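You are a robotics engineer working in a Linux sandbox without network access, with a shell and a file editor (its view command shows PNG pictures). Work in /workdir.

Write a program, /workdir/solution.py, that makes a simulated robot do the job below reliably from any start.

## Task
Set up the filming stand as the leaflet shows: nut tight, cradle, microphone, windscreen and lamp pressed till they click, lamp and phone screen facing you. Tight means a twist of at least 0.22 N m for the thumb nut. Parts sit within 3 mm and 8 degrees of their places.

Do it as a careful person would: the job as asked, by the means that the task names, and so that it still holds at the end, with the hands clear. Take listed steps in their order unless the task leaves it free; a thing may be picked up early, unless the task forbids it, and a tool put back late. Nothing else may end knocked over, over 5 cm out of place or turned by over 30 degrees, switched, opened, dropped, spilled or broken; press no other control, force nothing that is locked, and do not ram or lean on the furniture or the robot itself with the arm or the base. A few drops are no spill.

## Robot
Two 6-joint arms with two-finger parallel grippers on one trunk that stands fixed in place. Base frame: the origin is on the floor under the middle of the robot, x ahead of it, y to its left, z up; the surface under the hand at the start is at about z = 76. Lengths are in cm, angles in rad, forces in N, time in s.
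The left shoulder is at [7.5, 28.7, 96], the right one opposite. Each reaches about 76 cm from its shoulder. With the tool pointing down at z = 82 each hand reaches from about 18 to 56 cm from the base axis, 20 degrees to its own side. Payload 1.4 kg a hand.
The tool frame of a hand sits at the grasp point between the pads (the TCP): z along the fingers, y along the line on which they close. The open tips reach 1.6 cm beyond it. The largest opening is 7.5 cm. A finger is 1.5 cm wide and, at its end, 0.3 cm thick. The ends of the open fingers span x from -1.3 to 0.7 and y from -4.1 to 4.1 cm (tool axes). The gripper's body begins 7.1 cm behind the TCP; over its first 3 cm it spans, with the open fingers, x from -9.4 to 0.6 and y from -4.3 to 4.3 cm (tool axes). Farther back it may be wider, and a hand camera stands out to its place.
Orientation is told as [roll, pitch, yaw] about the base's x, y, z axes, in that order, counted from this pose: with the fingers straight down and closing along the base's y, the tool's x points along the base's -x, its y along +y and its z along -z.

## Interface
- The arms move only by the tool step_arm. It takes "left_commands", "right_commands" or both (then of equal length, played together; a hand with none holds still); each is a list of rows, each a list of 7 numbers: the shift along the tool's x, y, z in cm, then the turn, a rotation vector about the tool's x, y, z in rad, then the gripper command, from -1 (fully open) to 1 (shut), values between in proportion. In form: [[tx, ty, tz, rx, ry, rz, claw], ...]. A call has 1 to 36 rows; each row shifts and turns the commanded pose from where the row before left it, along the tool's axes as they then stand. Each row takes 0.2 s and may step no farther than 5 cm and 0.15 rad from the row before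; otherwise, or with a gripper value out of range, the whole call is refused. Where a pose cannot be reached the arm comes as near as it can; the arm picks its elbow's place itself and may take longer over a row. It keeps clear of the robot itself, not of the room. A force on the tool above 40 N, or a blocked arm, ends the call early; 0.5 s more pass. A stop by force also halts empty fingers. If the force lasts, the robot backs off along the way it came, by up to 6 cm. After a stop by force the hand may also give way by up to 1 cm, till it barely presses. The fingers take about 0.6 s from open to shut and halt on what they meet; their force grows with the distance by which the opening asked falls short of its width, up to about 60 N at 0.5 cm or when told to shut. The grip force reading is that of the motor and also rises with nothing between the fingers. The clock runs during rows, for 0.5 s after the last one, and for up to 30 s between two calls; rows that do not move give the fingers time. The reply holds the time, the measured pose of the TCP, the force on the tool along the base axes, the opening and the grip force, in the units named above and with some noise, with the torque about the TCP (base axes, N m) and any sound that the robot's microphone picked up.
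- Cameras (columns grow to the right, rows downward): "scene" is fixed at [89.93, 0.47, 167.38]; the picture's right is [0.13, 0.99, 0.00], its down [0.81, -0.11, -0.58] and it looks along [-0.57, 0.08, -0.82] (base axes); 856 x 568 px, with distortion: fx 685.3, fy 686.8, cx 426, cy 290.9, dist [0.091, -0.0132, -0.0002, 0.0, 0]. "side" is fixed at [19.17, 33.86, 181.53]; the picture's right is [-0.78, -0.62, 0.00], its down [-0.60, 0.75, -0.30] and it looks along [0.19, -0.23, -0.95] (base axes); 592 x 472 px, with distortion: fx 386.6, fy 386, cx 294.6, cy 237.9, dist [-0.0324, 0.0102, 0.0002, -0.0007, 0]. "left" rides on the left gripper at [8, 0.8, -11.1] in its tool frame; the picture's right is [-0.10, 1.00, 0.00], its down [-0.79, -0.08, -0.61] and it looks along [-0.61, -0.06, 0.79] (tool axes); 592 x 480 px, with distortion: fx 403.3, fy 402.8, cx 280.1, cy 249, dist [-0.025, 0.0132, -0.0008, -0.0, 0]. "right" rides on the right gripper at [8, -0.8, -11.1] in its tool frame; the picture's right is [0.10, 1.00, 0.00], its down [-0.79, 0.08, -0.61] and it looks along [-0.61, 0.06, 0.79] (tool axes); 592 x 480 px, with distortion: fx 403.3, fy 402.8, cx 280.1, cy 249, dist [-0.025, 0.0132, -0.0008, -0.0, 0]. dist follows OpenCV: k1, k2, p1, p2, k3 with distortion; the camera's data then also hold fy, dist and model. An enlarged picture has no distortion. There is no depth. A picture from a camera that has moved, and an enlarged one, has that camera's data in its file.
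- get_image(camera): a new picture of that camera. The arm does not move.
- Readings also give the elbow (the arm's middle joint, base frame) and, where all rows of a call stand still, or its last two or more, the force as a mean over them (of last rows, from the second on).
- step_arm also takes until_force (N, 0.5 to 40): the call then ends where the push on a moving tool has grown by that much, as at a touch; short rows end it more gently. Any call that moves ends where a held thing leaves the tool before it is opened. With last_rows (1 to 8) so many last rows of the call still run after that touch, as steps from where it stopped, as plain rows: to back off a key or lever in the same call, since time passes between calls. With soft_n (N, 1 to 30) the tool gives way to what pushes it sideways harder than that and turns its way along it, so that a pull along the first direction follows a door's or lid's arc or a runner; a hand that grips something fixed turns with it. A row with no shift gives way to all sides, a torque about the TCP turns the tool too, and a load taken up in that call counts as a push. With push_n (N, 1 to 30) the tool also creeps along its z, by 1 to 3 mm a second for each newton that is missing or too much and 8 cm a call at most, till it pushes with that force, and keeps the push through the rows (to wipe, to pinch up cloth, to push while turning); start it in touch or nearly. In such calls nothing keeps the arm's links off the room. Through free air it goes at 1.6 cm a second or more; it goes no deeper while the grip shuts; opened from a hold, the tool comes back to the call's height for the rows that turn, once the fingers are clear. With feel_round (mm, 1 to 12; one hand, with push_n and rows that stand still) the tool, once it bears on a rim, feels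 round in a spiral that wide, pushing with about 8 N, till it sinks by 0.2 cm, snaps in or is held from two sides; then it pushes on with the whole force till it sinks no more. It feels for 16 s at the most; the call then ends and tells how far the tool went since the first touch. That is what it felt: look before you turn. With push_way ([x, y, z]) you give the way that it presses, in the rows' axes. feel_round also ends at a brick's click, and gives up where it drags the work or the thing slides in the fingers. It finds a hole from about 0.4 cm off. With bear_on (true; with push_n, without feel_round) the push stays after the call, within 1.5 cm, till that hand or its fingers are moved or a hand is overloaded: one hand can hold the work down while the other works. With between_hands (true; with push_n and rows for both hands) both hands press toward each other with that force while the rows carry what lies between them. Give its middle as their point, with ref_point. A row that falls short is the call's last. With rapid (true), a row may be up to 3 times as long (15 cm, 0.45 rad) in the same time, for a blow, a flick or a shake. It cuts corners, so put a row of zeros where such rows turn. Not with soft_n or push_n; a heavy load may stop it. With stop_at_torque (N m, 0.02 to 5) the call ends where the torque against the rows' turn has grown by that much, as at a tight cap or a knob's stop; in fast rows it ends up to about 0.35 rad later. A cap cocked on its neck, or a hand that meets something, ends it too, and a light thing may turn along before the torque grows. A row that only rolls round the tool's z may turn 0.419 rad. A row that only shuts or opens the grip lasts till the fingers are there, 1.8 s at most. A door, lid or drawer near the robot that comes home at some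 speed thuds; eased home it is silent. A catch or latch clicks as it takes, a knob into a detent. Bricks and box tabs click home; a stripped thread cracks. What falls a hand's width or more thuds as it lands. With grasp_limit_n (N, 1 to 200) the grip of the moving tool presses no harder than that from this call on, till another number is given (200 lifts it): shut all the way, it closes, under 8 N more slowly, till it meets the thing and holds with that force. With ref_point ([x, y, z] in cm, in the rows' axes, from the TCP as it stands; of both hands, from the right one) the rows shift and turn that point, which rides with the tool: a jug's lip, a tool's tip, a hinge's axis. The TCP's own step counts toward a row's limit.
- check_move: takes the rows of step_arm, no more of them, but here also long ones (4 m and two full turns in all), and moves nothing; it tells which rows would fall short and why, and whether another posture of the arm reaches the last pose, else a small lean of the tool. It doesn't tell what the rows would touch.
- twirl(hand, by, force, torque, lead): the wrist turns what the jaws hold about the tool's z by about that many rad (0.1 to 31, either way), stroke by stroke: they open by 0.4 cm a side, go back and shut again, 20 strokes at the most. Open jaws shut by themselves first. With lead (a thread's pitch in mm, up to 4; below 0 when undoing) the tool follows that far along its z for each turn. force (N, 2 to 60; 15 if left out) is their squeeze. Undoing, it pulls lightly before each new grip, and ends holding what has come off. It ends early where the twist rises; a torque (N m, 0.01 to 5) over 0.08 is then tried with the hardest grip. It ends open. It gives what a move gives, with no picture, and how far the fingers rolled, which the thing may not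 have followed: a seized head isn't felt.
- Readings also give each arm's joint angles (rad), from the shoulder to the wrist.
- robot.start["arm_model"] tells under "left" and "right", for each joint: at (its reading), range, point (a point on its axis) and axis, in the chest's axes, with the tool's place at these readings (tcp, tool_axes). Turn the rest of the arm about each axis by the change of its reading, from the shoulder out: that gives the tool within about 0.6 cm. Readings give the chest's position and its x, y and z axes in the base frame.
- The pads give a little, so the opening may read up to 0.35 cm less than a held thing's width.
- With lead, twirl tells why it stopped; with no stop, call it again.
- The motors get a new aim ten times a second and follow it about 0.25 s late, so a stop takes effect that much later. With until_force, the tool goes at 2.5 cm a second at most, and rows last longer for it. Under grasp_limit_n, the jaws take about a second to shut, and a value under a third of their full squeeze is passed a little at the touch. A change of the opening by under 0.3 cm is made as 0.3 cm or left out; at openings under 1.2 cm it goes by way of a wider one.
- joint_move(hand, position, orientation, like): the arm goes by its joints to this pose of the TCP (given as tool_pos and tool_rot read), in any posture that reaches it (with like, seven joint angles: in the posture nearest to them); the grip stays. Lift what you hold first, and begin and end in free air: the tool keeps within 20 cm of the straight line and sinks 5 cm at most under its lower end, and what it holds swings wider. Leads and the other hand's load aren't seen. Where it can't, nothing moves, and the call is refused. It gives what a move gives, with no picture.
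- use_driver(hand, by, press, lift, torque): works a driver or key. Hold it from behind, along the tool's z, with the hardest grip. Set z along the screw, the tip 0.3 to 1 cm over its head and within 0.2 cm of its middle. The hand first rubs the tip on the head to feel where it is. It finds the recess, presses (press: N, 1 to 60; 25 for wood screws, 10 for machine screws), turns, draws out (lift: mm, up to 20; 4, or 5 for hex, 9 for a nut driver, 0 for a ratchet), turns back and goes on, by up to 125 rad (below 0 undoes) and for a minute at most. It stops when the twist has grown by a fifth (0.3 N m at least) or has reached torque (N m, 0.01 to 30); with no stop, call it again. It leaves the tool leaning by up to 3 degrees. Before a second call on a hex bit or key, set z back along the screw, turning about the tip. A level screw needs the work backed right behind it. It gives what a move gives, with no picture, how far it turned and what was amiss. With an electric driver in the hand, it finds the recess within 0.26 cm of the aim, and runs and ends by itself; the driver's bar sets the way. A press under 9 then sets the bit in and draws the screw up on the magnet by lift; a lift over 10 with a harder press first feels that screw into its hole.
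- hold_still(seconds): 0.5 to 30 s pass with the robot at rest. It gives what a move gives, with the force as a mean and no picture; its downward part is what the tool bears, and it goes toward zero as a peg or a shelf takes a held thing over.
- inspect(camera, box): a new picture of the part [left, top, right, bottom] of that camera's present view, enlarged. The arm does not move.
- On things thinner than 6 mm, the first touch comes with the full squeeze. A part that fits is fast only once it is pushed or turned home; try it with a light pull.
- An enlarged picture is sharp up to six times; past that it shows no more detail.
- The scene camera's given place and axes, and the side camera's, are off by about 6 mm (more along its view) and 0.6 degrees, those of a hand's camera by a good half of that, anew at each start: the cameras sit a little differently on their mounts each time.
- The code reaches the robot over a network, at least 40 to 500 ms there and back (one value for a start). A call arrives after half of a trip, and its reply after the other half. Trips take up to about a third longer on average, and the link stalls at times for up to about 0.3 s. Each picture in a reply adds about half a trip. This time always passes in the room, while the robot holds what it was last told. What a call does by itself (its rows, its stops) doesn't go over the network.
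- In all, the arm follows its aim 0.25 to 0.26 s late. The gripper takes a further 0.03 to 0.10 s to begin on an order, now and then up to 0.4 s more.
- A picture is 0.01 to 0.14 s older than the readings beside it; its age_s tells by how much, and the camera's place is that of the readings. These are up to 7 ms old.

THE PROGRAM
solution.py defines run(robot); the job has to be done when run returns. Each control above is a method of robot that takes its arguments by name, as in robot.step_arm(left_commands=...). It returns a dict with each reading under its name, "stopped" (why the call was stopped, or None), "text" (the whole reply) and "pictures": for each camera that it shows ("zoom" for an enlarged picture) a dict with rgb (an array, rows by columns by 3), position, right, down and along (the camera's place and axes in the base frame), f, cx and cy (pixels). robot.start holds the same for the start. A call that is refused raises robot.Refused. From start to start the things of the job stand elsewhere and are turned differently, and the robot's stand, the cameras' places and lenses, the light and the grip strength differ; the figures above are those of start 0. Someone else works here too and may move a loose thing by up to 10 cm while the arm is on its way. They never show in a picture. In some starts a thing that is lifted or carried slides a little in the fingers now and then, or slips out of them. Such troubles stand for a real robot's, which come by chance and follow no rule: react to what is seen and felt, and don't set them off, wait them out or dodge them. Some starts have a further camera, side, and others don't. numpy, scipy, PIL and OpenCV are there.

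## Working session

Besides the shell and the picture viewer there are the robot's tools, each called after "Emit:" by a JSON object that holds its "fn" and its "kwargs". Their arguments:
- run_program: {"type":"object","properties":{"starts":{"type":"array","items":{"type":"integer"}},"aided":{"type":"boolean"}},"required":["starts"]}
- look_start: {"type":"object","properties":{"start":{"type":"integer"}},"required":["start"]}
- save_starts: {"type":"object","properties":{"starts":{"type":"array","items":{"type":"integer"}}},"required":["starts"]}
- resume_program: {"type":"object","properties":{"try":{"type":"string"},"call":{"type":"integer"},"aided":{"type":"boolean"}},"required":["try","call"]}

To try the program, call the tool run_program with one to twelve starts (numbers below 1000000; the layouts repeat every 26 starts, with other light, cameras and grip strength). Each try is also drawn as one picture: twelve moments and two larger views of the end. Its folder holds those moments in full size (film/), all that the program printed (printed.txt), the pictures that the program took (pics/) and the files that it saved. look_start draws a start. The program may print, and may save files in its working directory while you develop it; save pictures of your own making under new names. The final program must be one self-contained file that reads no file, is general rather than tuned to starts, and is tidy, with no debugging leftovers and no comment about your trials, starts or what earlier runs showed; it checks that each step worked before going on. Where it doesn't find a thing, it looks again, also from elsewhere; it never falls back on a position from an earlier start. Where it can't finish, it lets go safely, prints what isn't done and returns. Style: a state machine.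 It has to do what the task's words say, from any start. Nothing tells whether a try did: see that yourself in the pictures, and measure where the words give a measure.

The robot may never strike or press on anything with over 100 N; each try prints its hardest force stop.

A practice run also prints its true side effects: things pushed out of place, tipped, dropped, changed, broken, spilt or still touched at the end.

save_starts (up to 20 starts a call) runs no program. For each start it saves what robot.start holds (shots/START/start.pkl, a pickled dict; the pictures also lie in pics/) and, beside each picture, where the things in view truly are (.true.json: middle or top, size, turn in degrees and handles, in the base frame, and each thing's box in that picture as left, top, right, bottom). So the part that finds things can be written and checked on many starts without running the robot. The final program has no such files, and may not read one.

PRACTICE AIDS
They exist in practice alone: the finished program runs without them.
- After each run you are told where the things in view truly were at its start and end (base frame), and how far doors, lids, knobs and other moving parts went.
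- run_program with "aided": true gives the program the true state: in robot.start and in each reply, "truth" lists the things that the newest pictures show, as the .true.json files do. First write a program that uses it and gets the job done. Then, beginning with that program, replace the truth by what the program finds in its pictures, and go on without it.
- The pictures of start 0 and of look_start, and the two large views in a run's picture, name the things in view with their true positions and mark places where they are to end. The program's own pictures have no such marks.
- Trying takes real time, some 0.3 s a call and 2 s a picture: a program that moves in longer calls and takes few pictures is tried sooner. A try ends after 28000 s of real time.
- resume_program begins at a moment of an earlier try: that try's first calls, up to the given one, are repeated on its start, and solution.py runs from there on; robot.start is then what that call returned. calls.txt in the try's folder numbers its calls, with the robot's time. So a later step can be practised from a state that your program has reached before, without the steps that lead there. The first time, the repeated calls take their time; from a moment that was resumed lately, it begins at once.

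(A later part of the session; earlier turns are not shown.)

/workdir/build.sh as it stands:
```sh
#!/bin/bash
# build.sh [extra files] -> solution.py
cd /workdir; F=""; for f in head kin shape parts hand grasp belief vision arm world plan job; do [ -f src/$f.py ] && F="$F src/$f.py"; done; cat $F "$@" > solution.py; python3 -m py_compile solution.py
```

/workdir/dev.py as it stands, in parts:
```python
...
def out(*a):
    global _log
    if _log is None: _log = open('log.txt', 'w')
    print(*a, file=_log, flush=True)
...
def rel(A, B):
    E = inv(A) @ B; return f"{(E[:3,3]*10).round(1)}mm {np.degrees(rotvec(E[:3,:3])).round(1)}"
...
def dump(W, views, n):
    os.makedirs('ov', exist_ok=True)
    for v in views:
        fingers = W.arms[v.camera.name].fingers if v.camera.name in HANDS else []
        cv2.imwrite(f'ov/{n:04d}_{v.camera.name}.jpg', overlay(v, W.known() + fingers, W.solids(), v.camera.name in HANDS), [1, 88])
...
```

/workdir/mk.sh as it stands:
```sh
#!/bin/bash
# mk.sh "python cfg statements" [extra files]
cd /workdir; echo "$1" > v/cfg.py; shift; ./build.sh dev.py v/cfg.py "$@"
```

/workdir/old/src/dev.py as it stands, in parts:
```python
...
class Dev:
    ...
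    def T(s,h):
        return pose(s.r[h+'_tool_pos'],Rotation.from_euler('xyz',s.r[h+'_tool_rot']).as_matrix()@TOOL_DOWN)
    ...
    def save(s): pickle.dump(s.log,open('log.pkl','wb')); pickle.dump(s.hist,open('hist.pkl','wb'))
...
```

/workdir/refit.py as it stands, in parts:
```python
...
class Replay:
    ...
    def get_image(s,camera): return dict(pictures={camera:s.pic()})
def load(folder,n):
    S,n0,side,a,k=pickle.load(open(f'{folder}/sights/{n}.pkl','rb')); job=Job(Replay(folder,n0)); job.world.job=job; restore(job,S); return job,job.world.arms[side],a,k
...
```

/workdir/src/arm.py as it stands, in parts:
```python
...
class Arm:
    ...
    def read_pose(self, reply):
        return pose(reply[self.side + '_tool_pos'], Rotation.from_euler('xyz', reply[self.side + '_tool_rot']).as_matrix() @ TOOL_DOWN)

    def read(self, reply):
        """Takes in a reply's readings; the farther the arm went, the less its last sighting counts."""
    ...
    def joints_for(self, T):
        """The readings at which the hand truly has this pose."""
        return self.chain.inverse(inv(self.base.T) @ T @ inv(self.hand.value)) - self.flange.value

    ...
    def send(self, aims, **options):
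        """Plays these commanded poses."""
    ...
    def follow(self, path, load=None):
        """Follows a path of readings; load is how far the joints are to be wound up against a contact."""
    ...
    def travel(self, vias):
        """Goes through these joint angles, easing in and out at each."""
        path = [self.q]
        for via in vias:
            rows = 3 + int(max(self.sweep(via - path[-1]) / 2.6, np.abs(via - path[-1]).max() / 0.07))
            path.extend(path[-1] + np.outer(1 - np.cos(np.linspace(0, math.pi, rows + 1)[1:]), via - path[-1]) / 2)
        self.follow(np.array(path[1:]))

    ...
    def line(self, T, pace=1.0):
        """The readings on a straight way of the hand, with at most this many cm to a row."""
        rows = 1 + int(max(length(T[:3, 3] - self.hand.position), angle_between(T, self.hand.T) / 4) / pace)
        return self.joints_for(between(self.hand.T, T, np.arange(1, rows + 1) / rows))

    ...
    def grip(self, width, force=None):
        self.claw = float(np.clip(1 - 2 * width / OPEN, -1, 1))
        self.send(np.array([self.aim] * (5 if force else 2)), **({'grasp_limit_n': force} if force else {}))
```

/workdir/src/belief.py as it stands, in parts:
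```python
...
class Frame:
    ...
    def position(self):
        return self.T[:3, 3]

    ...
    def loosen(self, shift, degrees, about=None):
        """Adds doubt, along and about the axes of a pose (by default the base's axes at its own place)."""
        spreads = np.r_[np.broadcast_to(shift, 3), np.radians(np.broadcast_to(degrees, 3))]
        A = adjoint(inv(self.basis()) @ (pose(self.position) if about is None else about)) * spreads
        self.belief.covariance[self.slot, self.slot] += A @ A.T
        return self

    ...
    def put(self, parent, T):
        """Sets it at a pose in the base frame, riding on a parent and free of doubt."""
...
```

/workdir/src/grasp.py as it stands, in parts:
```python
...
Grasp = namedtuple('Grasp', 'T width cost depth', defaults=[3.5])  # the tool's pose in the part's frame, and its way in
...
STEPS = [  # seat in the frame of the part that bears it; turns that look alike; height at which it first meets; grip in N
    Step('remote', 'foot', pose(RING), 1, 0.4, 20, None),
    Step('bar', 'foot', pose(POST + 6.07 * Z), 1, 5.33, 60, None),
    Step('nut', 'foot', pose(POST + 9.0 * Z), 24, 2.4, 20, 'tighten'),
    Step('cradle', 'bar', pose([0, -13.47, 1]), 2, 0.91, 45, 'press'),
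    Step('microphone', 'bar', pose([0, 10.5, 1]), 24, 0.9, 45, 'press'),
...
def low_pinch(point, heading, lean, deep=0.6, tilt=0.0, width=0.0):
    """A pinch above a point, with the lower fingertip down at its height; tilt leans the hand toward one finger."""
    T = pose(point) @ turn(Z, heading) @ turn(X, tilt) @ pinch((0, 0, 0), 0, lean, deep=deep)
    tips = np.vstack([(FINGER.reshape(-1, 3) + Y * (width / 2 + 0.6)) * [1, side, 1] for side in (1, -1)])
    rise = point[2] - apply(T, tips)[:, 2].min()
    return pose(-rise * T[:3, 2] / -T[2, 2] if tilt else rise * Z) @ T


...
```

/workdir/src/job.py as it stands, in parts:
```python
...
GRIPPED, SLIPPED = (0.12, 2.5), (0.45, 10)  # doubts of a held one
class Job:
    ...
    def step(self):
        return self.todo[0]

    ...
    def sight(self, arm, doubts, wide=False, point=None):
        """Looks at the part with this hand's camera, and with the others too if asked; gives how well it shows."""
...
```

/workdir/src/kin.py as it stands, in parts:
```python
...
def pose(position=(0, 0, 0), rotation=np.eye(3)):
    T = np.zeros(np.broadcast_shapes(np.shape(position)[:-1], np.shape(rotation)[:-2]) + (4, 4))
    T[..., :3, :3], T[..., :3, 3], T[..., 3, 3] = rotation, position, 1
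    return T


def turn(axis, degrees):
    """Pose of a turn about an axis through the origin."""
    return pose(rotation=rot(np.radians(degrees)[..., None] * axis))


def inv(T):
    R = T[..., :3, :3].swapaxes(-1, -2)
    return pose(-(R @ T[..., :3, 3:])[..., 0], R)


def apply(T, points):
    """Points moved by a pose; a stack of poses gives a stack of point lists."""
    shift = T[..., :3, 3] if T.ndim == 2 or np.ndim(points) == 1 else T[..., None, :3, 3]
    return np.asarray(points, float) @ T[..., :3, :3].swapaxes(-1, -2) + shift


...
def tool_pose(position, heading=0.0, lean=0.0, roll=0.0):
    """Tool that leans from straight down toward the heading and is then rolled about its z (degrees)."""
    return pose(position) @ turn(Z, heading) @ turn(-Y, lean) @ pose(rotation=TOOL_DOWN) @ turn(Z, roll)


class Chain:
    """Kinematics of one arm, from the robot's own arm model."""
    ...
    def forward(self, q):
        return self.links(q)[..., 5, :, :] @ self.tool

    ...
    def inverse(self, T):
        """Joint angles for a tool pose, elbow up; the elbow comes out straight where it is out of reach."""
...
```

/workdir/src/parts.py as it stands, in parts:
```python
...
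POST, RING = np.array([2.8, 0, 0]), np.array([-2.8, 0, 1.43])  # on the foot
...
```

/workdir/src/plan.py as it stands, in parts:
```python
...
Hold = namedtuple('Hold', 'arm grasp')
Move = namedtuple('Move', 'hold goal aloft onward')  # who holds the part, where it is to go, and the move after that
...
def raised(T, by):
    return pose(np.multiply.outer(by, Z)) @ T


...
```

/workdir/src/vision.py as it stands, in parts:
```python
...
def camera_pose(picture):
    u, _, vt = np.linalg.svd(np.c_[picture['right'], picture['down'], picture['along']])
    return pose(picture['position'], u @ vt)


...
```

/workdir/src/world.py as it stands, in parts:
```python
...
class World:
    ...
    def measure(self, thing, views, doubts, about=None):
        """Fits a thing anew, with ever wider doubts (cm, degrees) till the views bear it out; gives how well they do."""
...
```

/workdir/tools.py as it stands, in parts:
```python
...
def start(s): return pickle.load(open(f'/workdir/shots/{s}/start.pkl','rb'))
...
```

```bash
cd /workdir && cat runs/016_start1/log.txt; ls runs/016_start1/ov
```

```text
0.0 [ 0.66  0.81  1.16  0.58  1.51 -0.08] [[-2.58  3.02]
 [-1.54  2.06]
 [ 0.03  3.05]
 [-1.54  1.54]
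 [ 0.03  3.11]
 [-2.06  2.06]]
  166 see nut 0.77 [right:0.76 left:0.82 scene:0.71] inhand [ 0.1 -0.  -0. ]mm [-0.1  0.  -0. ] toseat [ 0.5 -0.1 -3.1]mm [-0.4 -0.7 -0. ] sd [0.24 0.27 0.22]
down 0 F [-0.3, 0.6, 0.3] M [-0.03, 0.05, -0.02] w 3.42 nut [0.04 0.04 8.69] foot [47.15  5.19 76.46]
  170 see nut 0.80 [right:0.77 left:0.83 scene:0.70] inhand [ 0.1 -0.  -0.1]mm [-0.1  0.   0. ] toseat [-0.1  0.2 -7.7]mm [-0.5 -0.4  0. ] sd [0.23 0.27 0.21]
down 1 F [0.6, 0.5, 0.9] M [-0.03, -0.01, -0.03] w 3.42 nut [-0.02 -0.    8.23] foot [47.14  5.19 76.46]
  174 see nut 0.79 [right:0.77 left:0.83 scene:0.71] inhand [-0.2  0.  -0. ]mm [-0.1  0.5  0.2] toseat [ 0.2  0.1 -8.9]mm [-0.6 -0.1  0.3] sd [0.23 0.26 0.21]
down 2 F [1.8, 1.3, 4.8] M [-0.14, 0.04, -0.04] w 3.42 nut [-0.    0.02  8.11] foot [47.14  5.2  76.46]
clock: 216.0
left_tool_pos: [20.33, 36.15, 101.53]
left_tool_rot: [0.045, -0.3, -0.304]
left_wrist_force: [0.9, 0.0, 0.4]
left_ft_torque: [-0.01, -0.04, -0.01]
left_grip_width: 3.77
left_grasp_force: 0.0
left_joint angles: [-0.398, -0.538, 0.0, 2.059, 1.358, 1.414, -0.674]
left_elbow: [-4.58, 25.49, 118.69]
right_tool_pos: [49.64, 5.05, 87.05]
right_tool_rot: [0.003, -0.602, 0.765]
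right_wrist_force: [1.8, 1.3, 4.8]
right_ft_torque: [-0.14, 0.04, -0.04]
right_grip_width: 3.42
right_grasp_force: 16.0
right_joint angles: [0.665, 0.817, 0.0, 1.182, 0.543, 1.511, -0.08]
right_elbow: [22.7, -16.89, 114.09]
right joints allow a turn about the tool's z of: [2.094, -1.92]
chest position: [-0.0, 0.0, 95.99]
chest axes: [[1.0, 0.0, 0.0001], [0.0, 1.0, 0.0], [-0.0001, 0.0, 1.0]]
-120 [0.79 1.33 0.24 1.88 2.13 2.19] -0.34
-110 [0.79 1.32 0.24 1.79 2.17 2.  ] -0.25
-100 [0.8  1.31 0.24 1.69 2.2  1.79] -0.15
-90 [0.8  1.3  0.24 1.58 2.21 1.58] -0.04
-80 [0.8  1.3  0.24 1.47 2.19 1.37] -0.01
-70 [0.79 1.29 0.24 1.36 2.16 1.16] -0.01
-60 [0.78 1.04 0.74 1.01 2.1  0.96] 0.29
-50 [0.77 0.94 0.93 0.82 2.03 0.76] 0.41
-40 [0.75 0.88 1.05 0.7  1.94 0.58] 0.48
-30 [0.73 0.84 1.13 0.61 1.84 0.41] 0.53
-20 [0.71 0.82 1.18 0.55 1.73 0.24] 0.56
-10 [0.69 0.81 1.19 0.53 1.62 0.08] 0.57
0 [ 0.67  0.82  1.18  0.54  1.51 -0.08] 0.56
10 [ 0.64  0.84  1.14  0.59  1.4  -0.25] 0.53
20 [ 0.63  0.87  1.07  0.67  1.3  -0.42] 0.49
30 [ 0.61  0.93  0.95  0.78  1.21 -0.6 ] 0.42
40 [ 0.6   1.02  0.78  0.95  1.13 -0.78] 0.32
50 [ 0.59  1.19  0.44  1.21  1.07 -0.98] 0.12
60 [ 0.58  1.3   0.24  1.42  1.02 -1.19] -0.01
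70 [ 0.58  1.3   0.24  1.54  1.   -1.4 ] -0.01
80 [ 0.58  1.31  0.24  1.65  1.   -1.62] -0.11
90 [ 0.58  1.32  0.24  1.75  1.02 -1.82] -0.22
100 [ 0.59  1.33  0.24  1.85  1.06 -2.02] -0.31
110 [ 0.6   1.34  0.24  1.93  1.11 -2.2 ] -0.39
120 [ 0.61  1.35  0.24  2.    1.17 -2.37] -0.46
  178 see nut 0.80 [right:0.75 left:0.84 scene:0.71] inhand [-0.3  0.1 -0.1]mm [0.7 0.7 0.3] toseat [-0.2  0.2 -9.2]mm [-0.   0.2  1. ] sd [0.27 0.27 0.23]
turn 0 F [-2.3, -3.0, -1.3] M [-0.01, 0.08, 0.06] w 3.42 nut [-0.02  0.01  8.08] foot [47.14  5.2  76.45]
  182 see nut 0.81 [right:0.77 left:0.81 scene:0.70] inhand [-0.  0.  0.]mm [-0.2 -0.2 -0.1] toseat [-0.3  0.2 -9.3]mm [-0.2  0.2  0.7] sd [0.31 0.3  0.25]
turn 1 F [-3.2, -3.1, -0.4] M [0.1, -0.05, 0.08] w 3.42 nut [-0.03  0.02  8.07] foot [47.14  5.21 76.44]
== 182 end clock 223 real 258 cpu 5
0166_left.jpg
0166_right.jpg
0166_scene.jpg
0170_left.jpg
0170_right.jpg
0170_scene.jpg
0174_left.jpg
0174_right.jpg
0174_scene.jpg
0178_left.jpg
0178_right.jpg
0178_scene.jpg
0182_left.jpg
0182_right.jpg
0182_scene.jpg
```

```bash
cd /workdir && cat > exp.py <<'E'
def experiment(job, spy):
    W = job.world; arm = W.arms['right']; nut = W.things['nut']; foot = W.things['foot']; bar = W.things['bar']
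    job.move = Move(Hold(arm, Grasp(inv(nut.value), 3.46, 0)), foot.T @ job.step.seat, False, None)
    L = W.arms['left']
    L.travel([L.joints_for(tool_pose([44, 24, 98], -20, 25))])
    data = []
    c = L.chain.inverse(L.aim)
    for d in [0.004] * 3 + [-0.004] * 4 + [-0.001] * 14 + [0.004] * 3 + [0.001] * 14 + [0] * 2:
        c = c + d; L.send(L.chain.forward(np.array([c, c]))); data.append(np.r_[c, L.q])
    np.save('hyst.npy', data)
    def show(tag, r):
        job.sight(arm, [(0.05, 1.0), SLIPPED], wide=True, point=nut.position)
        W.measure(bar, job.views, [(0.05, [3, 1, 0.5])], foot.T @ STEPS[1].seat)
        out(tag, 'F', r['right_wrist_force'], 'M', r['right_ft_torque'], 'w', r['right_grip_width'], 'nut', apply(inv(foot.T), nut.position) - POST, 'foot', foot.position, 'bar', rel(foot.T @ STEPS[1].seat, bar.T))
    arm.follow(arm.line(raised(arm.hand.T, -1.1), 0.2))
    show('down', spy.last)
    G = inv(nut.value); G0 = tool_pose(G[:3, 3], 0, 0)
    az = np.degrees(np.arctan2(*(arm.hand.T[:3, 2][[1, 0]])))
    g = low_pinch([0, 0, 0.4], 0, 34, 0.7)
    def at(a, dz=0):
        return arm.joints_for(raised(pose([*(foot.T @ pose(POST))[:2, 3], nut.position[2]]) @ turn(Z, a) @ g, dz))
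    for k in range(22):
        nut.put(foot, nut.T).loosen(0.02, 0.3)
        arm.grip(4.6)
        arm.follow(at(np.linspace(az, 80, 14)[1:]))
        arm.grip(0, 30)
        az = -10
        arm.follow(at(np.linspace(80, az, 19)[1:], np.linspace(0, -0.08, 18)))
        r = spy.last; out('  lag', (arm.chain.inverse(arm.aim) - arm.q) * 100, r['right_ft_torque'])
        if k % 2: show(f'turn {k}', r)
        if abs(r['right_ft_torque'][2]) > 0.35: break
E
./mk.sh "CFG.update(resume=('/workdir/runs/015_start1',162))" exp.py
```

```text
(no output)
```

Emit:
{"fn": "resume_program", "kwargs": {"try": "015_start1", "call": 162}}

```text
start 1: the program ran to its end; ended at 525 s after 166 calls; force stops 0; side effects: rig nut is still touched; picture: runs/017_start1/film.png
truly, at the start (base frame, cm): shutter remote middle [38.5, -27.2, 77.5], turned -168.0 degrees; cross bar middle [30.0, 4.0, 78.4], turned -90.0 degrees; pink phone middle [49.5, -27.0, 84.2], turned 0.0 degrees; thumb nut middle [44.1, -19.3, 77.6], turned 135.0 degrees; phone cradle middle [30.4, -26.4, 77.7], turned -86.0 degrees; microphone middle [45.0, 27.9, 77.9], turned 15.0 degrees; foam windscreen middle [31.0, 31.3, 78.9], turned -55.0 degrees; small ring lamp middle [49.0, 35.0, 87.6], turned -90.0 degrees; filming stand work board middle [42.0, 5.0, 78.0], turned -90.0 degrees; filming stand foot middle [47.0, 5.0, 82.6], turned -90.0 degrees
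truly, at the end (base frame, cm): shutter remote middle [44.2, 4.9, 78.9], turned -91.0 degrees; cross bar middle [49.9, 3.0, 83.4], turned -87.0 degrees; pink phone middle [49.5, -27.0, 84.2], turned 0.0 degrees; thumb nut middle [49.8, 5.0, 84.7], turned 7.0 degrees; phone cradle middle [30.4, -26.4, 77.7], turned -86.0 degrees; microphone middle [44.8, 28.5, 78.0], turned 105.0 degrees; foam windscreen middle [31.0, 31.3, 78.9], turned -55.0 degrees; small ring lamp middle [49.0, 35.0, 87.6], turned -90.0 degrees; filming stand foot middle [47.0, 5.0, 82.6], turned -90.0 degrees; filming stand work board middle [42.0, 5.0, 78.0], turned -90.0 degrees; leaflet middle [72.0, 5.0, 89.3], turned -90.0 degrees
```

```bash
cd /workdir; grep -v ' see ' runs/017_start1/log.txt | cut -c1-230; python3 - <<'E'
import numpy as np
np.set_printoptions(precision=1,suppress=True,linewidth=200)
d=np.load('runs/017_start1/hyst.npy')
for r in d: print((r[0]-d[0,0]).round(4)*1000, (r[6:]-d[0,6:])*1000, (r[:6]-r[6:])*1000)
E
```

```text
down F [1.0, -0.3, 1.9] M [-0.07, 0.14, -0.06] w 3.42 nut [-0.02  0.01  8.1 ] foot [47.15  5.18 76.46] bar [0.2 0.4 3. ]mm [13.9  1.1  0.1]
  210 grip right 0.0 30 -> 3.39 27.5
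  lag [ 0.44  1.98 -1.65  1.74  0.73  0.9 ] [0.01, -0.09, 0.05]
  214 grip right 0.0 30 -> 3.39 26.8
  lag [ 0.59  2.23 -2.63  2.54  1.88  1.87] [-0.1, 0.12, 0.04]
turn 1 F [-1.2, -3.4, -0.5] M [-0.1, 0.12, 0.04] w 3.39 nut [-0.03  0.02  8.02] foot [47.16  5.19 76.44] bar [0.4 0.5 3.3]mm [15.   0.1  0.2]
  221 grip right 0.0 30 -> 3.42 26.2
  lag [ 0.66  2.26 -2.68  2.39  2.08  1.2 ] [-0.01, 0.07, 0.05]
  225 grip right 0.0 30 -> 3.39 26.0
  lag [ 0.45  1.09 -0.33  0.15  1.49  0.06] [0.04, 0.0, 0.05]
turn 3 F [-2.9, -3.2, 0.5] M [0.04, 0.0, 0.05] w 3.39 nut [-0.04  0.03  7.94] foot [47.17  5.2  76.43] bar [0.2 0.6 2.8]mm [12.5 -1.8  0.1]
  232 grip right 0.0 30 -> 3.39 27.0
  lag [ 0.45  2.37 -2.74  2.12  1.43  1.12] [-0.12, 0.08, 0.1]
  236 grip right 0.0 30 -> 3.39 26.2
  lag [ 0.7   0.31  1.54 -1.51  2.   -0.3 ] [0.15, -0.07, 0.07]
turn 5 F [-2.8, -4.0, -0.4] M [0.15, -0.07, 0.07] w 3.39 nut [-0.04  0.04  7.85] foot [47.18  5.21 76.42] bar [0.4 0.6 3. ]mm [13.8 -2.   0.2]
  243 grip right 0.0 30 -> 3.39 26.6
  lag [ 0.46  1.89 -1.58  1.04  0.75  1.71] [-0.14, 0.01, 0.03]
  247 grip right 0.0 30 -> 3.39 27.3
  lag [ 0.67  1.26 -0.38  0.41  1.2   0.77] [0.07, -0.03, 0.06]
turn 7 F [-2.8, -4.1, -1.4] M [0.07, -0.03, 0.06] w 3.39 nut [-0.04  0.04  7.77] foot [47.18  5.21 76.41] bar [0.5 0.6 2.8]mm [13.   0.1 -0. ]
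  254 grip right 0.0 30 -> 3.39 27.4
  lag [ 0.71  1.07 -0.07  0.4   1.35  1.03] [0.05, -0.01, 0.06]
  258 grip right 0.0 30 -> 3.39 27.4
  lag [0.59 0.86 0.35 0.07 0.82 0.75] [-0.06, 0.1, 0.09]
turn 9 F [-2.4, -3.9, -0.5] M [-0.06, 0.1, 0.09] w 3.39 nut [-0.04  0.05  7.71] foot [47.17  5.21 76.4 ] bar [0.2 1.  2.7]mm [11.5  0.5 -0. ]
  265 grip right 0.0 30 -> 3.39 26.4
  lag [0.58 0.8  0.56 0.09 0.78 0.88] [0.01, -0.05, 0.07]
  269 grip right 0.0 30 -> 3.39 26.0
  lag [0.57 0.96 0.12 0.21 1.25 1.15] [-0.13, 0.11, 0.07]
turn 11 F [-2.1, -2.9, -1.1] M [-0.13, 0.11, 0.07] w 3.39 nut [-0.04  0.06  7.63] foot [47.17  5.2  76.4 ] bar [0.1 1.1 2.6]mm [ 9.9  0.6 -0.1]
  276 grip right 0.0 30 -> 3.39 25.8
  lag [ 0.58  1.69 -1.39  1.38  1.36  1.49] [-0.04, 0.0, 0.07]
  280 grip right 0.0 30 -> 3.39 25.8
  lag [ 0.53  2.   -1.71  1.35  1.11  1.  ] [-0.1, 0.05, 0.05]
turn 13 F [-2.9, -3.3, 0.1] M [-0.1, 0.05, 0.05] w 3.39 nut [-0.03  0.06  7.54] foot [47.16  5.19 76.39] bar [-0.   1.3  2.4]mm [ 8.3  0.1 -0.2]
  287 grip right 0.0 30 -> 3.39 27.8
  lag [ 0.6   1.18 -0.18  0.26  1.36  0.8 ] [0.06, -0.05, 0.06]
  291 grip right 0.0 30 -> 3.36 27.4
  lag [ 0.45  1.77 -1.28  1.21  1.11  1.64] [-0.16, 0.11, 0.06]
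turn 15 F [-2.4, -3.7, -1.5] M [-0.16, 0.11, 0.06] w 3.36 nut [-0.05  0.05  7.43] foot [47.16  5.2  76.38] bar [0.2 0.9 1.7]mm [6.6 0.1 0. ]
  298 grip right 0.0 30 -> 3.36 27.4
  lag [ 0.6   1.31  0.33 -0.47  1.57  0.63] [0.05, -0.02, 0.06]
  302 grip right 0.0 30 -> 3.36 27.0
  lag [ 0.41  0.57  1.42 -1.37  0.96  0.45] [0.04, -0.03, 0.05]
turn 17 F [-3.2, -3.4, -1.3] M [0.04, -0.03, 0.05] w 3.36 nut [-0.04  0.04  7.34] foot [47.17  5.2  76.38] bar [0.2 0.6 1.2]mm [4.9 0.1 0.5]
  309 grip right 0.0 30 -> 3.36 26.5
  lag [ 0.4   0.66  1.1  -0.81  0.66  0.48] [0.23, -0.04, 0.06]
  313 grip right 0.0 30 -> 3.36 26.6
  lag [ 0.27  0.56  1.06 -0.61  0.49  1.68] [-0.16, 0.03, 0.04]
turn 19 F [-2.9, -3.1, -0.2] M [-0.16, 0.03, 0.04] w 3.36 nut [-0.04  0.04  7.24] foot [47.16  5.2  76.38] bar [0.1 0.6 0.8]mm [ 3.2 -0.   1.3]
  320 grip right 0.0 30 -> 3.33 27.3
  lag [ 0.28  0.74  0.7  -0.11  0.45  1.43] [-0.16, 0.0, 0.04]
  324 grip right 0.0 30 -> 3.33 26.8
  lag [0.32 1.1  0.14 0.12 0.6  1.39] [-0.18, -0.01, 0.09]
turn 21 F [-2.1, -3.3, 0.5] M [-0.18, -0.01, 0.09] w 3.31 nut [-0.03  0.03  7.16] foot [47.17  5.2  76.37] bar [-0.1  0.6  0.4]mm [ 1.5 -0.2  2.6]
== 328 end clock 524 real 592 cpu 17
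0.0 [0. 0. 0. 0. 0. 0.] [ 5.8 11.  -2.1 -3.4  6.2 12.2]
4.0 [ 4.9  6.2 -0.8  0.7  5.3  7.4] [ 4.9  8.8  2.7 -0.1  4.9  8.8]
8.0 [10.3 10.9 -1.4  1.8 10.1 10. ] [ 3.4  8.1  7.4  2.9  4.2 10.2]
4.0 [ 9.5 11.8 -0.8  1.7  8.8 10.9] [ 0.3  3.2  2.8 -1.   1.4  5.3]
0.0 [ 4.8 11.4  0.   1.6  7.2  9.4] [ 0.9 -0.4 -2.1 -5.  -1.   2.8]
-4.0 [ 4.1 11.  -2.2  2.4  6.4  8.9] [-2.4 -4.  -3.8 -9.7 -4.2 -0.7]
-8.0 [-0.3 10.4 -5.5 -0.3  2.7  2.8] [ -1.9  -7.4  -4.5 -11.1  -4.5   1.4]
-9.0 [-2.1 11.1 -9.   0.   0.1  3.3] [ -1.2  -9.1  -2.1 -12.4  -2.9  -0.2]
-10.0 [-2.5 10.6 -9.8 -1.1  1.4  3.2] [ -1.7  -9.6  -2.3 -12.3  -5.2  -1. ]
-11.0 [ -3.7   9.6 -13.6  -1.6   1.1  -2.8] [ -1.5  -9.7   0.6 -12.8  -5.9   4. ]
-12.0 [ -4.8  11.8 -16.4  -3.4  -1.2  -1.6] [ -1.4 -12.8   2.3 -11.9  -4.6   1.8]
-13.0 [ -4.8  11.8 -16.4  -3.4  -1.2  -1.6] [ -2.4 -13.8   1.3 -12.9  -5.6   0.8]
-14.0 [ -8.6   9.4 -15.4  -6.9  -7.1  -6.2] [  0.3 -12.4  -0.7 -10.4  -0.7   4.4]
-15.0 [ -8.3  11.1 -17.6  -4.5  -6.4  -6.2] [ -0.9 -15.1   0.5 -13.8  -2.3   3.4]
-16.0 [ -8.6  10.3 -17.7 -13.3  -5.   -5.4] [ -1.6 -15.3  -0.3  -6.1  -4.8   1.5]
-17.0 [ -9.6   9.2 -17.  -13.9  -5.6  -6.1] [ -1.7 -15.2  -2.1  -6.5  -5.1   1.3]
-18.0 [ -9.4  10.  -20.4 -11.3  -5.6  -5.9] [ -2.8 -17.    0.3 -10.   -6.2   0.1]
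-19.0 [-12.2   7.7 -19.6 -15.6  -7.   -5. ] [ -1.  -15.7  -1.5  -6.7  -5.8  -1.8]
-20.0 [-14.6   8.2 -23.6 -13.5 -14.   -9.6] [  0.3 -17.2   1.5  -9.8   0.2   1.8]
-21.0 [-16.9   8.5 -22.9 -14.4 -14.9 -11.7] [  1.6 -18.5  -0.2  -9.9   0.2   2.9]
-22.0 [-15.6   4.1 -22.8 -19.9 -12.9  -9.4] [ -0.6 -15.1  -1.3  -5.4  -2.9  -0.5]
-18.0 [-15.    4.  -22.6 -19.8 -13.5 -10.6] [  2.7 -11.    2.6  -1.5   1.7   4.7]
-14.0 [-13.2   3.6 -21.  -21.1 -13.5 -10.7] [ 4.9 -6.7  5.   3.7  5.8  8.9]
-10.0 [-11.3   3.9 -18.8 -18.3 -13.8 -10.6] [ 7.1 -2.9  6.7  4.9 10.  12.8]
-9.0 [-10.2   4.7 -20.3 -16.2 -10.6  -5.4] [ 7.  -2.7  9.2  3.9  7.8  8.5]
-8.0 [ -9.2   4.6 -15.  -18.  -11.4  -4.9] [ 7.  -1.6  5.   6.6  9.6  9.1]
-7.0 [ -8.9   5.6 -15.2 -16.9 -10.7  -4.8] [ 7.6 -1.6  6.1  6.6  9.9 10. ]
-6.0 [ -8.9   6.1  -8.8 -12.5 -10.   -4.4] [ 8.6 -1.1  0.7  3.2 10.2 10.6]
-5.0 [ -6.6   5.5  -7.9 -13.7 -11.   -5.8] [ 7.3  0.4  0.8  5.4 12.2 13. ]
-4.0 [ -6.4   7.6 -10.8 -10.1  -9.1   0.3] [ 8.1 -0.6  4.7  2.7 11.3  7.8]
-3.0 [ -6.4   7.6 -10.8 -10.1  -9.1   0.3] [ 9.1  0.4  5.7  3.7 12.3  8.8]
-2.0 [-0.5  6.2 -9.  -9.3 -1.2  1. ] [4.2 2.8 5.  3.9 5.4 9.2]
-1.0 [ -0.4   5.5  -7.3 -10.3  -1.2   1.1] [ 5.1  4.5  4.3  5.9  6.4 10.1]
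0.0 [-1.9  6.3 -7.1 -6.5 -3.9  1. ] [ 7.7  4.7  5.   3.1 10.1 11.2]
1.0 [-1.3  6.4 -7.2 -6.5 -3.6  1.5] [ 8.1  5.6  6.2  4.1 10.9 11.7]
2.0 [ 1.   7.  -8.4 -1.5  3.9  5.8] [6.7 6.  8.3 0.2 4.3 8.4]
3.0 [ 1.3  7.4 -8.1 -1.7  2.1  6. ] [7.5 6.6 9.  1.3 7.1 9.2]
4.0 [ 1.3  7.4 -8.1 -1.7  2.1  6. ] [ 8.5  7.6 10.   2.3  8.1 10.2]
4.0 [ 1.3  7.4 -8.1 -1.7  2.1  6. ] [ 8.5  7.6 10.   2.3  8.1 10.2]
4.0 [ 1.3  7.4 -8.1 -1.7  2.1  6. ] [ 8.5  7.6 10.   2.3  8.1 10.2]
```

```bash
cd /workdir && head -c 900 runs/017_start1/calls.txt; cat > exp.py <<'E'
def experiment(job, spy):
    W = job.world
    L = W.arms['left']
    L.travel([L.joints_for(tool_pose([44, 24, 98], -20, 25))])
    data = []
    c = L.chain.inverse(L.aim)
    for k, d in enumerate([0.005] * 4 + [0.001] * 30 + [-0.005] * 6 + [-0.0005] * 20):
        c = c + d; L.send(L.chain.forward(np.array([c, c]))); r = spy.last
        p = spy.get_image(camera='left')['pictures']['left'] if 10 < k < 30 else None
        data.append((c, L.read_pose(r), np.array(r['left_joint angles'])[Chain.USED], np.array(r['left_elbow']), None if p is None else camera_pose(p), r['left_tool_pos'], r['chest position']))
    pickle.dump(data, open('hyst.pkl', 'wb'))
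E
./mk.sh "CFG.update(resume=('/workdir/runs/015_start1',162))" exp.py
```

```text
1 11.2 s step_arm
2 16.1 s step_arm
3 16.2 s get_image
4 16.6 s get_image
5 16.9 s get_image
6 17.1 s get_image
7 21.4 s step_arm
8 27.0 s step_arm
9 27.1 s get_image
10 27.5 s inspect
11 30.0 s step_arm
12 30.9 s step_arm
13 31.9 s step_arm
14 31.9 s get_image
15 34.0 s step_arm
16 34.9 s step_arm
17 35.9 s step_arm
18 36.0 s get_image
19 39.0 s step_arm
20 40.9 s step_arm
21 41.0 s get_image
22 49.2 s step_arm
23 50.6 s step_arm
24 50.6 s get_image
25 51.1 s inspect
26 51.2 s inspect
27 53.3 s step_arm
28 54.2 s step_arm
29 55.2 s step_arm
30 56.2 s step_arm
31 57.1 s step_arm
32 58.1 s step_arm
33 58.1 s get_image
34 58.4 s inspect
35 58.5 s inspect
36 59.8 s step_arm
37 60.7 s step_arm
38 61.7 s step_arm
39 62.6 s step_arm
40 63.6 s step_arm
41 64.6 s step_arm
42 64.6 s get_image
43 66.0 s step_arm
44 66.9 s step_arm
45 67.9 s step_arm
46 69.0 s step_arm
47 69.9 s step_arm
48 70.9 s 
```

Emit:
{"fn": "resume_program", "kwargs": {"try": "015_start1", "call": 162}}

```text
start 1: the program ran to its end; ended at 274 s after 80 calls; force stops 0; side effects: rig nut is still touched; picture: runs/018_start1/film.png
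truly, at the start (base frame, cm): shutter remote middle [38.5, -27.2, 77.5], turned -168.0 degrees; cross bar middle [30.0, 4.0, 78.4], turned -90.0 degrees; pink phone middle [49.5, -27.0, 84.2], turned 0.0 degrees; thumb nut middle [44.1, -19.3, 77.6], turned 135.0 degrees; phone cradle middle [30.4, -26.4, 77.7], turned -86.0 degrees; microphone middle [45.0, 27.9, 77.9], turned 15.0 degrees; foam windscreen middle [31.0, 31.3, 78.9], turned -55.0 degrees; small ring lamp middle [49.0, 35.0, 87.6], turned -90.0 degrees; filming stand work board middle [42.0, 5.0, 78.0], turned -90.0 degrees; filming stand foot middle [47.0, 5.0, 82.6], turned -90.0 degrees
truly, at the end (base frame, cm): shutter remote middle [44.2, 4.9, 78.9], turned -90.0 degrees; cross bar middle [49.8, 3.0, 83.2], turned -90.0 degrees; pink phone middle [49.5, -27.0, 84.2], turned 0.0 degrees; thumb nut middle [49.8, 5.0, 86.7], turned -163.0 degrees; phone cradle middle [30.4, -26.4, 77.7], turned -86.0 degrees; microphone middle [44.8, 28.5, 78.0], turned 105.0 degrees; foam windscreen middle [31.0, 31.3, 78.9], turned -55.0 degrees; small ring lamp middle [49.0, 35.0, 87.6], turned -90.0 degrees; filming stand foot middle [47.0, 5.0, 82.6], turned -90.0 degrees; filming stand work board middle [42.0, 5.0, 78.0], turned -90.0 degrees; leaflet middle [72.0, 5.0, 89.3], turned -90.0 degrees
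```

```bash
cd /workdir; cat > t9.py <<'E'
exec(open('tools.py').read())
S=pickle.load(open('runs/015_start1/start.pkl','rb'))
ch=Chain(S['arm_model']['left'],np.array(S['chest position']))
D=pickle.load(open('runs/018_start1/hyst.pkl','rb'))
np.set_printoptions(precision=1,suppress=True,linewidth=200)
c0=D[0][0]
for c,T,j,el,cam,p,chest in D[2:]:
    F=ch.forward(j); q=ch.inverse(T)
    print('%5.1f'%((c-c0)[0]*1000),'c-j',(c-j)*1000,'q-j',(q-j)*1000,'T-F mm',(T[:3,3]-F[:3,3])*10, '' if cam is None else (apply(inv(T),cam[:3,3])*10))
E
python3 t9.py | cut -c1-170 | awk 'NR<34 || NR%3==0'
```

```text
 10.0 c-j [ 2.4  7.2  5.2  3.9  6.8 12. ] q-j [-0.8  1.8 -2.9  2.7 -0.9 -1.4] T-F mm [0.2 0.2 0.1] 
 15.0 c-j [ 5.4  8.2  5.2  5.9 11.8 12. ] q-j [-1.2 -0.5 -0.7  1.1 -0.1  0.6] T-F mm [-0.   0.4  0.3] 
 16.0 c-j [6.4 8.2 6.2 6.9 9.8 8. ] q-j [ 0.4  1.7 -1.7  2.1  1.8  0.5] T-F mm [-0.   0.1 -0.2] 
 17.0 c-j [6.4 7.2 7.2 5.9 8.8 9. ] q-j [ 0.1  0.5 -0.5  1.5 -1.2  0.7] T-F mm [-0.3 -0.2 -0.1] 
 18.0 c-j [ 7.4  6.2  8.2  4.9  9.8 10. ] q-j [ 0.4  0.9 -1.6  1.9 -0.2  0.7] T-F mm [-0.1 -0.2  0. ] 
 19.0 c-j [ 6.4  7.2  9.2  5.9 10.8 11. ] q-j [ 0.1  0.2 -0.3  1.4 -0.3  0.4] T-F mm [-0.3 -0.1 -0.1] 
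 20.0 c-j [7.4 8.2 3.2 6.9 7.8 6. ] q-j [ 0.8 -0.8  1.6 -1.  -0.9 -0.8] T-F mm [-0.2 -0.4 -0.1] 
 21.0 c-j [8.4 7.2 4.2 4.9 8.8 7. ] q-j [ 0.8 -0.7  1.5  0.4 -1.5 -1.3] T-F mm [-0.5 -0.4 -0.2] 
 22.0 c-j [9.4 8.2 5.2 5.9 9.8 8. ] q-j [ 0.9 -1.1  1.9  0.3 -1.5 -1.2] T-F mm [-0.6 -0.4 -0.2] 
 23.0 c-j [ 7.4  9.2  6.2  2.9 10.8  9. ] q-j [ 0.3  0.2  0.2 -0.4 -0.6 -1.1] T-F mm [ 0.  -0.2 -0.1] [  80.4    6.8 -109.8]
 24.0 c-j [ 8.4 10.2  7.2  3.9 11.8 10. ] q-j [ 0.3  0.2  0.6 -0.7 -0.6 -1.1] T-F mm [ 0.  -0.2 -0.2] [  80.3    6.8 -109.9]
 25.0 c-j [ 7.4 10.2 -0.8  2.9 12.8 11. ] q-j [-0.6 -0.1 -0.9  0.3 -0.4 -0.1] T-F mm [0.2 0.1 0.3] [  80.4    6.9 -109.4]
 26.0 c-j [ 6.4 11.2  0.2  3.9 12.8 11. ] q-j [-0.3  0.7 -1.1 -0.8  0.7 -0.8] T-F mm [0.5 0.1 0.1] [  80.5    6.9 -109.7]
 27.0 c-j [ 7.4  6.2  1.2 -0.1 11.8  8. ] q-j [-0.6 -1.6  0.3 -1.   1.1  0.7] T-F mm [0.2 0.3 0.5] [  80.1    6.9 -109.6]
 28.0 c-j [6.4 4.2 2.2 0.9 7.8 9. ] q-j [ 0.2 -0.1 -1.5  1.5 -0.  -0.9] T-F mm [ 0.  -0.1  0.4] [  80.2    6.8 -109.6]
 29.0 c-j [ 6.4  5.2  3.2  1.9  8.8 10. ] q-j [ 0.3 -0.2 -1.3  1.4  0.3  0.2] T-F mm [-0.  -0.1  0.4] [  80.2    6.8 -109.6]
 30.0 c-j [ 5.4  6.2  4.2  2.9  7.8 11. ] q-j [ 0.1 -0.4 -0.5 -0.4 -1.   0.1] T-F mm [ 0.2 -0.3  0.3] [  80.4    6.9 -109.8]
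 31.0 c-j [ 6.4  7.2  0.2  3.9  8.8 10. ] q-j [ 1.  -1.6  1.5 -0.5  1.3  0.4] T-F mm [-0.3 -0.2  0.1] [  80.1    7.2 -109.7]
 32.0 c-j [3.4 8.2 1.2 1.9 4.8 8. ] q-j [-0.3  1.2 -1.5  1.3 -0.8 -0.4] T-F mm [ 0.1 -0.  -0.1] [  80.3    6.2 -109.6]
 33.0 c-j [3.4 9.2 2.2 3.9 5.8 9. ] q-j [-1.1  1.3 -1.2  1.9 -0.7 -0.2] T-F mm [-0.1  0.3 -0.2] [  80.3    6.3 -109.6]
 34.0 c-j [ 5.4  3.2  3.2 -2.1  6.8 10. ] q-j [ 1.1 -1.   1.2 -0.1  0.2  0.1] T-F mm [-0.4 -0.3  0. ] [  80.1    6.9 -109.5]
 35.0 c-j [ 5.4  4.2  4.2 -1.1  7.8 11. ] q-j [ 0.6 -0.8  1.  -0.   0.4  0.6] T-F mm [-0.3 -0.2  0. ] [  80.1    6.9 -109.5]
 36.0 c-j [ 6.4  5.2  5.2 -0.1  8.8 12. ] q-j [ 1.  -1.1  1.4 -0.1  0.5  0.9] T-F mm [-0.4 -0.3  0. ] [  80.1    7.  -109.4]
 37.0 c-j [ 5.4  6.2  6.2  0.9  9.8 13. ] q-j [ 0.2  0.   0.3 -0.2  0.2  0.1] T-F mm [-0.  -0.  -0.1] [  80.5    6.7 -109.7]
 38.0 c-j [4.4 3.2 7.2 0.9 4.8 9. ] q-j [ 0.2  0.6  0.5  0.2 -0.5  0.4] T-F mm [-0.2 -0.2 -0.4] [  80.2    6.9 -109.7]
 39.0 c-j [ 5.4  4.2  8.2  1.9  5.8 10. ] q-j [ 0.1  0.9 -0.3  0.7 -0.5  0.4] T-F mm [-0.1 -0.2 -0.3] [  80.3    6.9 -109.7]
 40.0 c-j [ 6.4  5.2  6.2  2.9  6.8 11. ] q-j [ 0.4 -0.9  2.3 -1.2 -0.1  0.5] T-F mm [-0.3 -0.1 -0.3] [  80.3    6.9 -109.9]
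 41.0 c-j [ 4.4  3.2  7.2 -5.1  4.8 12. ] q-j [ 0.8  1.5 -1.3  1.7  0.2  0.9] T-F mm [-0.2 -0.3 -0.2] [  80.4    6.8 -109.5]
 42.0 c-j [ 5.4  4.2  8.2 -4.1  5.8 13. ] q-j [ 0.8  1.5 -0.9  1.3  0.2  0.9] T-F mm [-0.2 -0.3 -0.3] 
 43.0 c-j [ 4.4  5.2  9.2 -3.1  6.8 14. ] q-j [-0.1  1.4 -1.2  1.7 -0.   0.1] T-F mm [-0.1  0.  -0.2] 
 44.0 c-j [ 5.4  6.2  6.2 -0.1  7.8  8. ] q-j [ 0.8  1.6 -2.5  2.9  1.   1.5] T-F mm [-0.1 -0.2  0.1] 
 45.0 c-j [ 1.4  5.2  9.2 -1.1  3.8  9. ] q-j [ 0.2 -0.5  1.3 -0.5 -0.3 -0.1] T-F mm [-0.2 -0.1 -0.2] 
 40.0 c-j [-2.6  0.2  4.2 -6.1 -0.2  4. ] q-j [-1.1 -0.2  0.7  0.1 -1.4 -0.3] T-F mm [-0.2  0.2 -0.2] 
 25.0 c-j [ -3.6 -14.8  -0.8 -11.1  -6.2   1. ] q-j [ 0.1 -0.1 -0.7 -0.   1.3  0.8] T-F mm [0.2 0.1 0.3] 
 14.5 c-j [ -5.1 -20.3  -2.3 -10.6  -7.7  -0.5] q-j [ 0.5 -1.3  1.5 -0.1  1.2  0.5] T-F mm [-0.4  0.   0. ] 
 13.0 c-j [ -6.6 -15.8   1.2  -5.1  -9.2  -2. ] q-j [-0.3 -0.2 -0.8  0.1 -0.6  0.4] T-F mm [ 0.2 -0.1  0.3] 
 11.5 c-j [ -8.1 -17.3  -0.3  -6.6 -10.7  -3.5] q-j [-1.2  1.7 -3.2  2.6 -0.5 -0.6] T-F mm [0.3 0.3 0.2] 
 10.0 c-j [ -4.6 -17.8  -1.8  -8.1  -7.2  -2. ] q-j [-1.3  0.   0.3 -1.3 -0.8 -1.2] T-F mm [ 0.3  0.3 -0. ] 
  8.5 c-j [ -6.1 -20.3   0.7  -9.6  -8.7  -3.5] q-j [-0.8 -0.7  0.   0.4  0.6 -1.4] T-F mm [0.  0.4 0.2] 
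  7.0 c-j [ -3.6 -14.8  -0.8  -2.1  -6.2   0. ] q-j [ 0.6 -0.6  0.2  1.3  0.8 -1.3] T-F mm [-0.4 -0.   0.1] 
  5.5 c-j [ -5.1 -16.3  -2.3  -3.6  -7.7  -1.5] q-j [ 0.3 -0.2 -0.2  1.4  0.7 -1.6] T-F mm [-0.3  0.1  0.1] 
```

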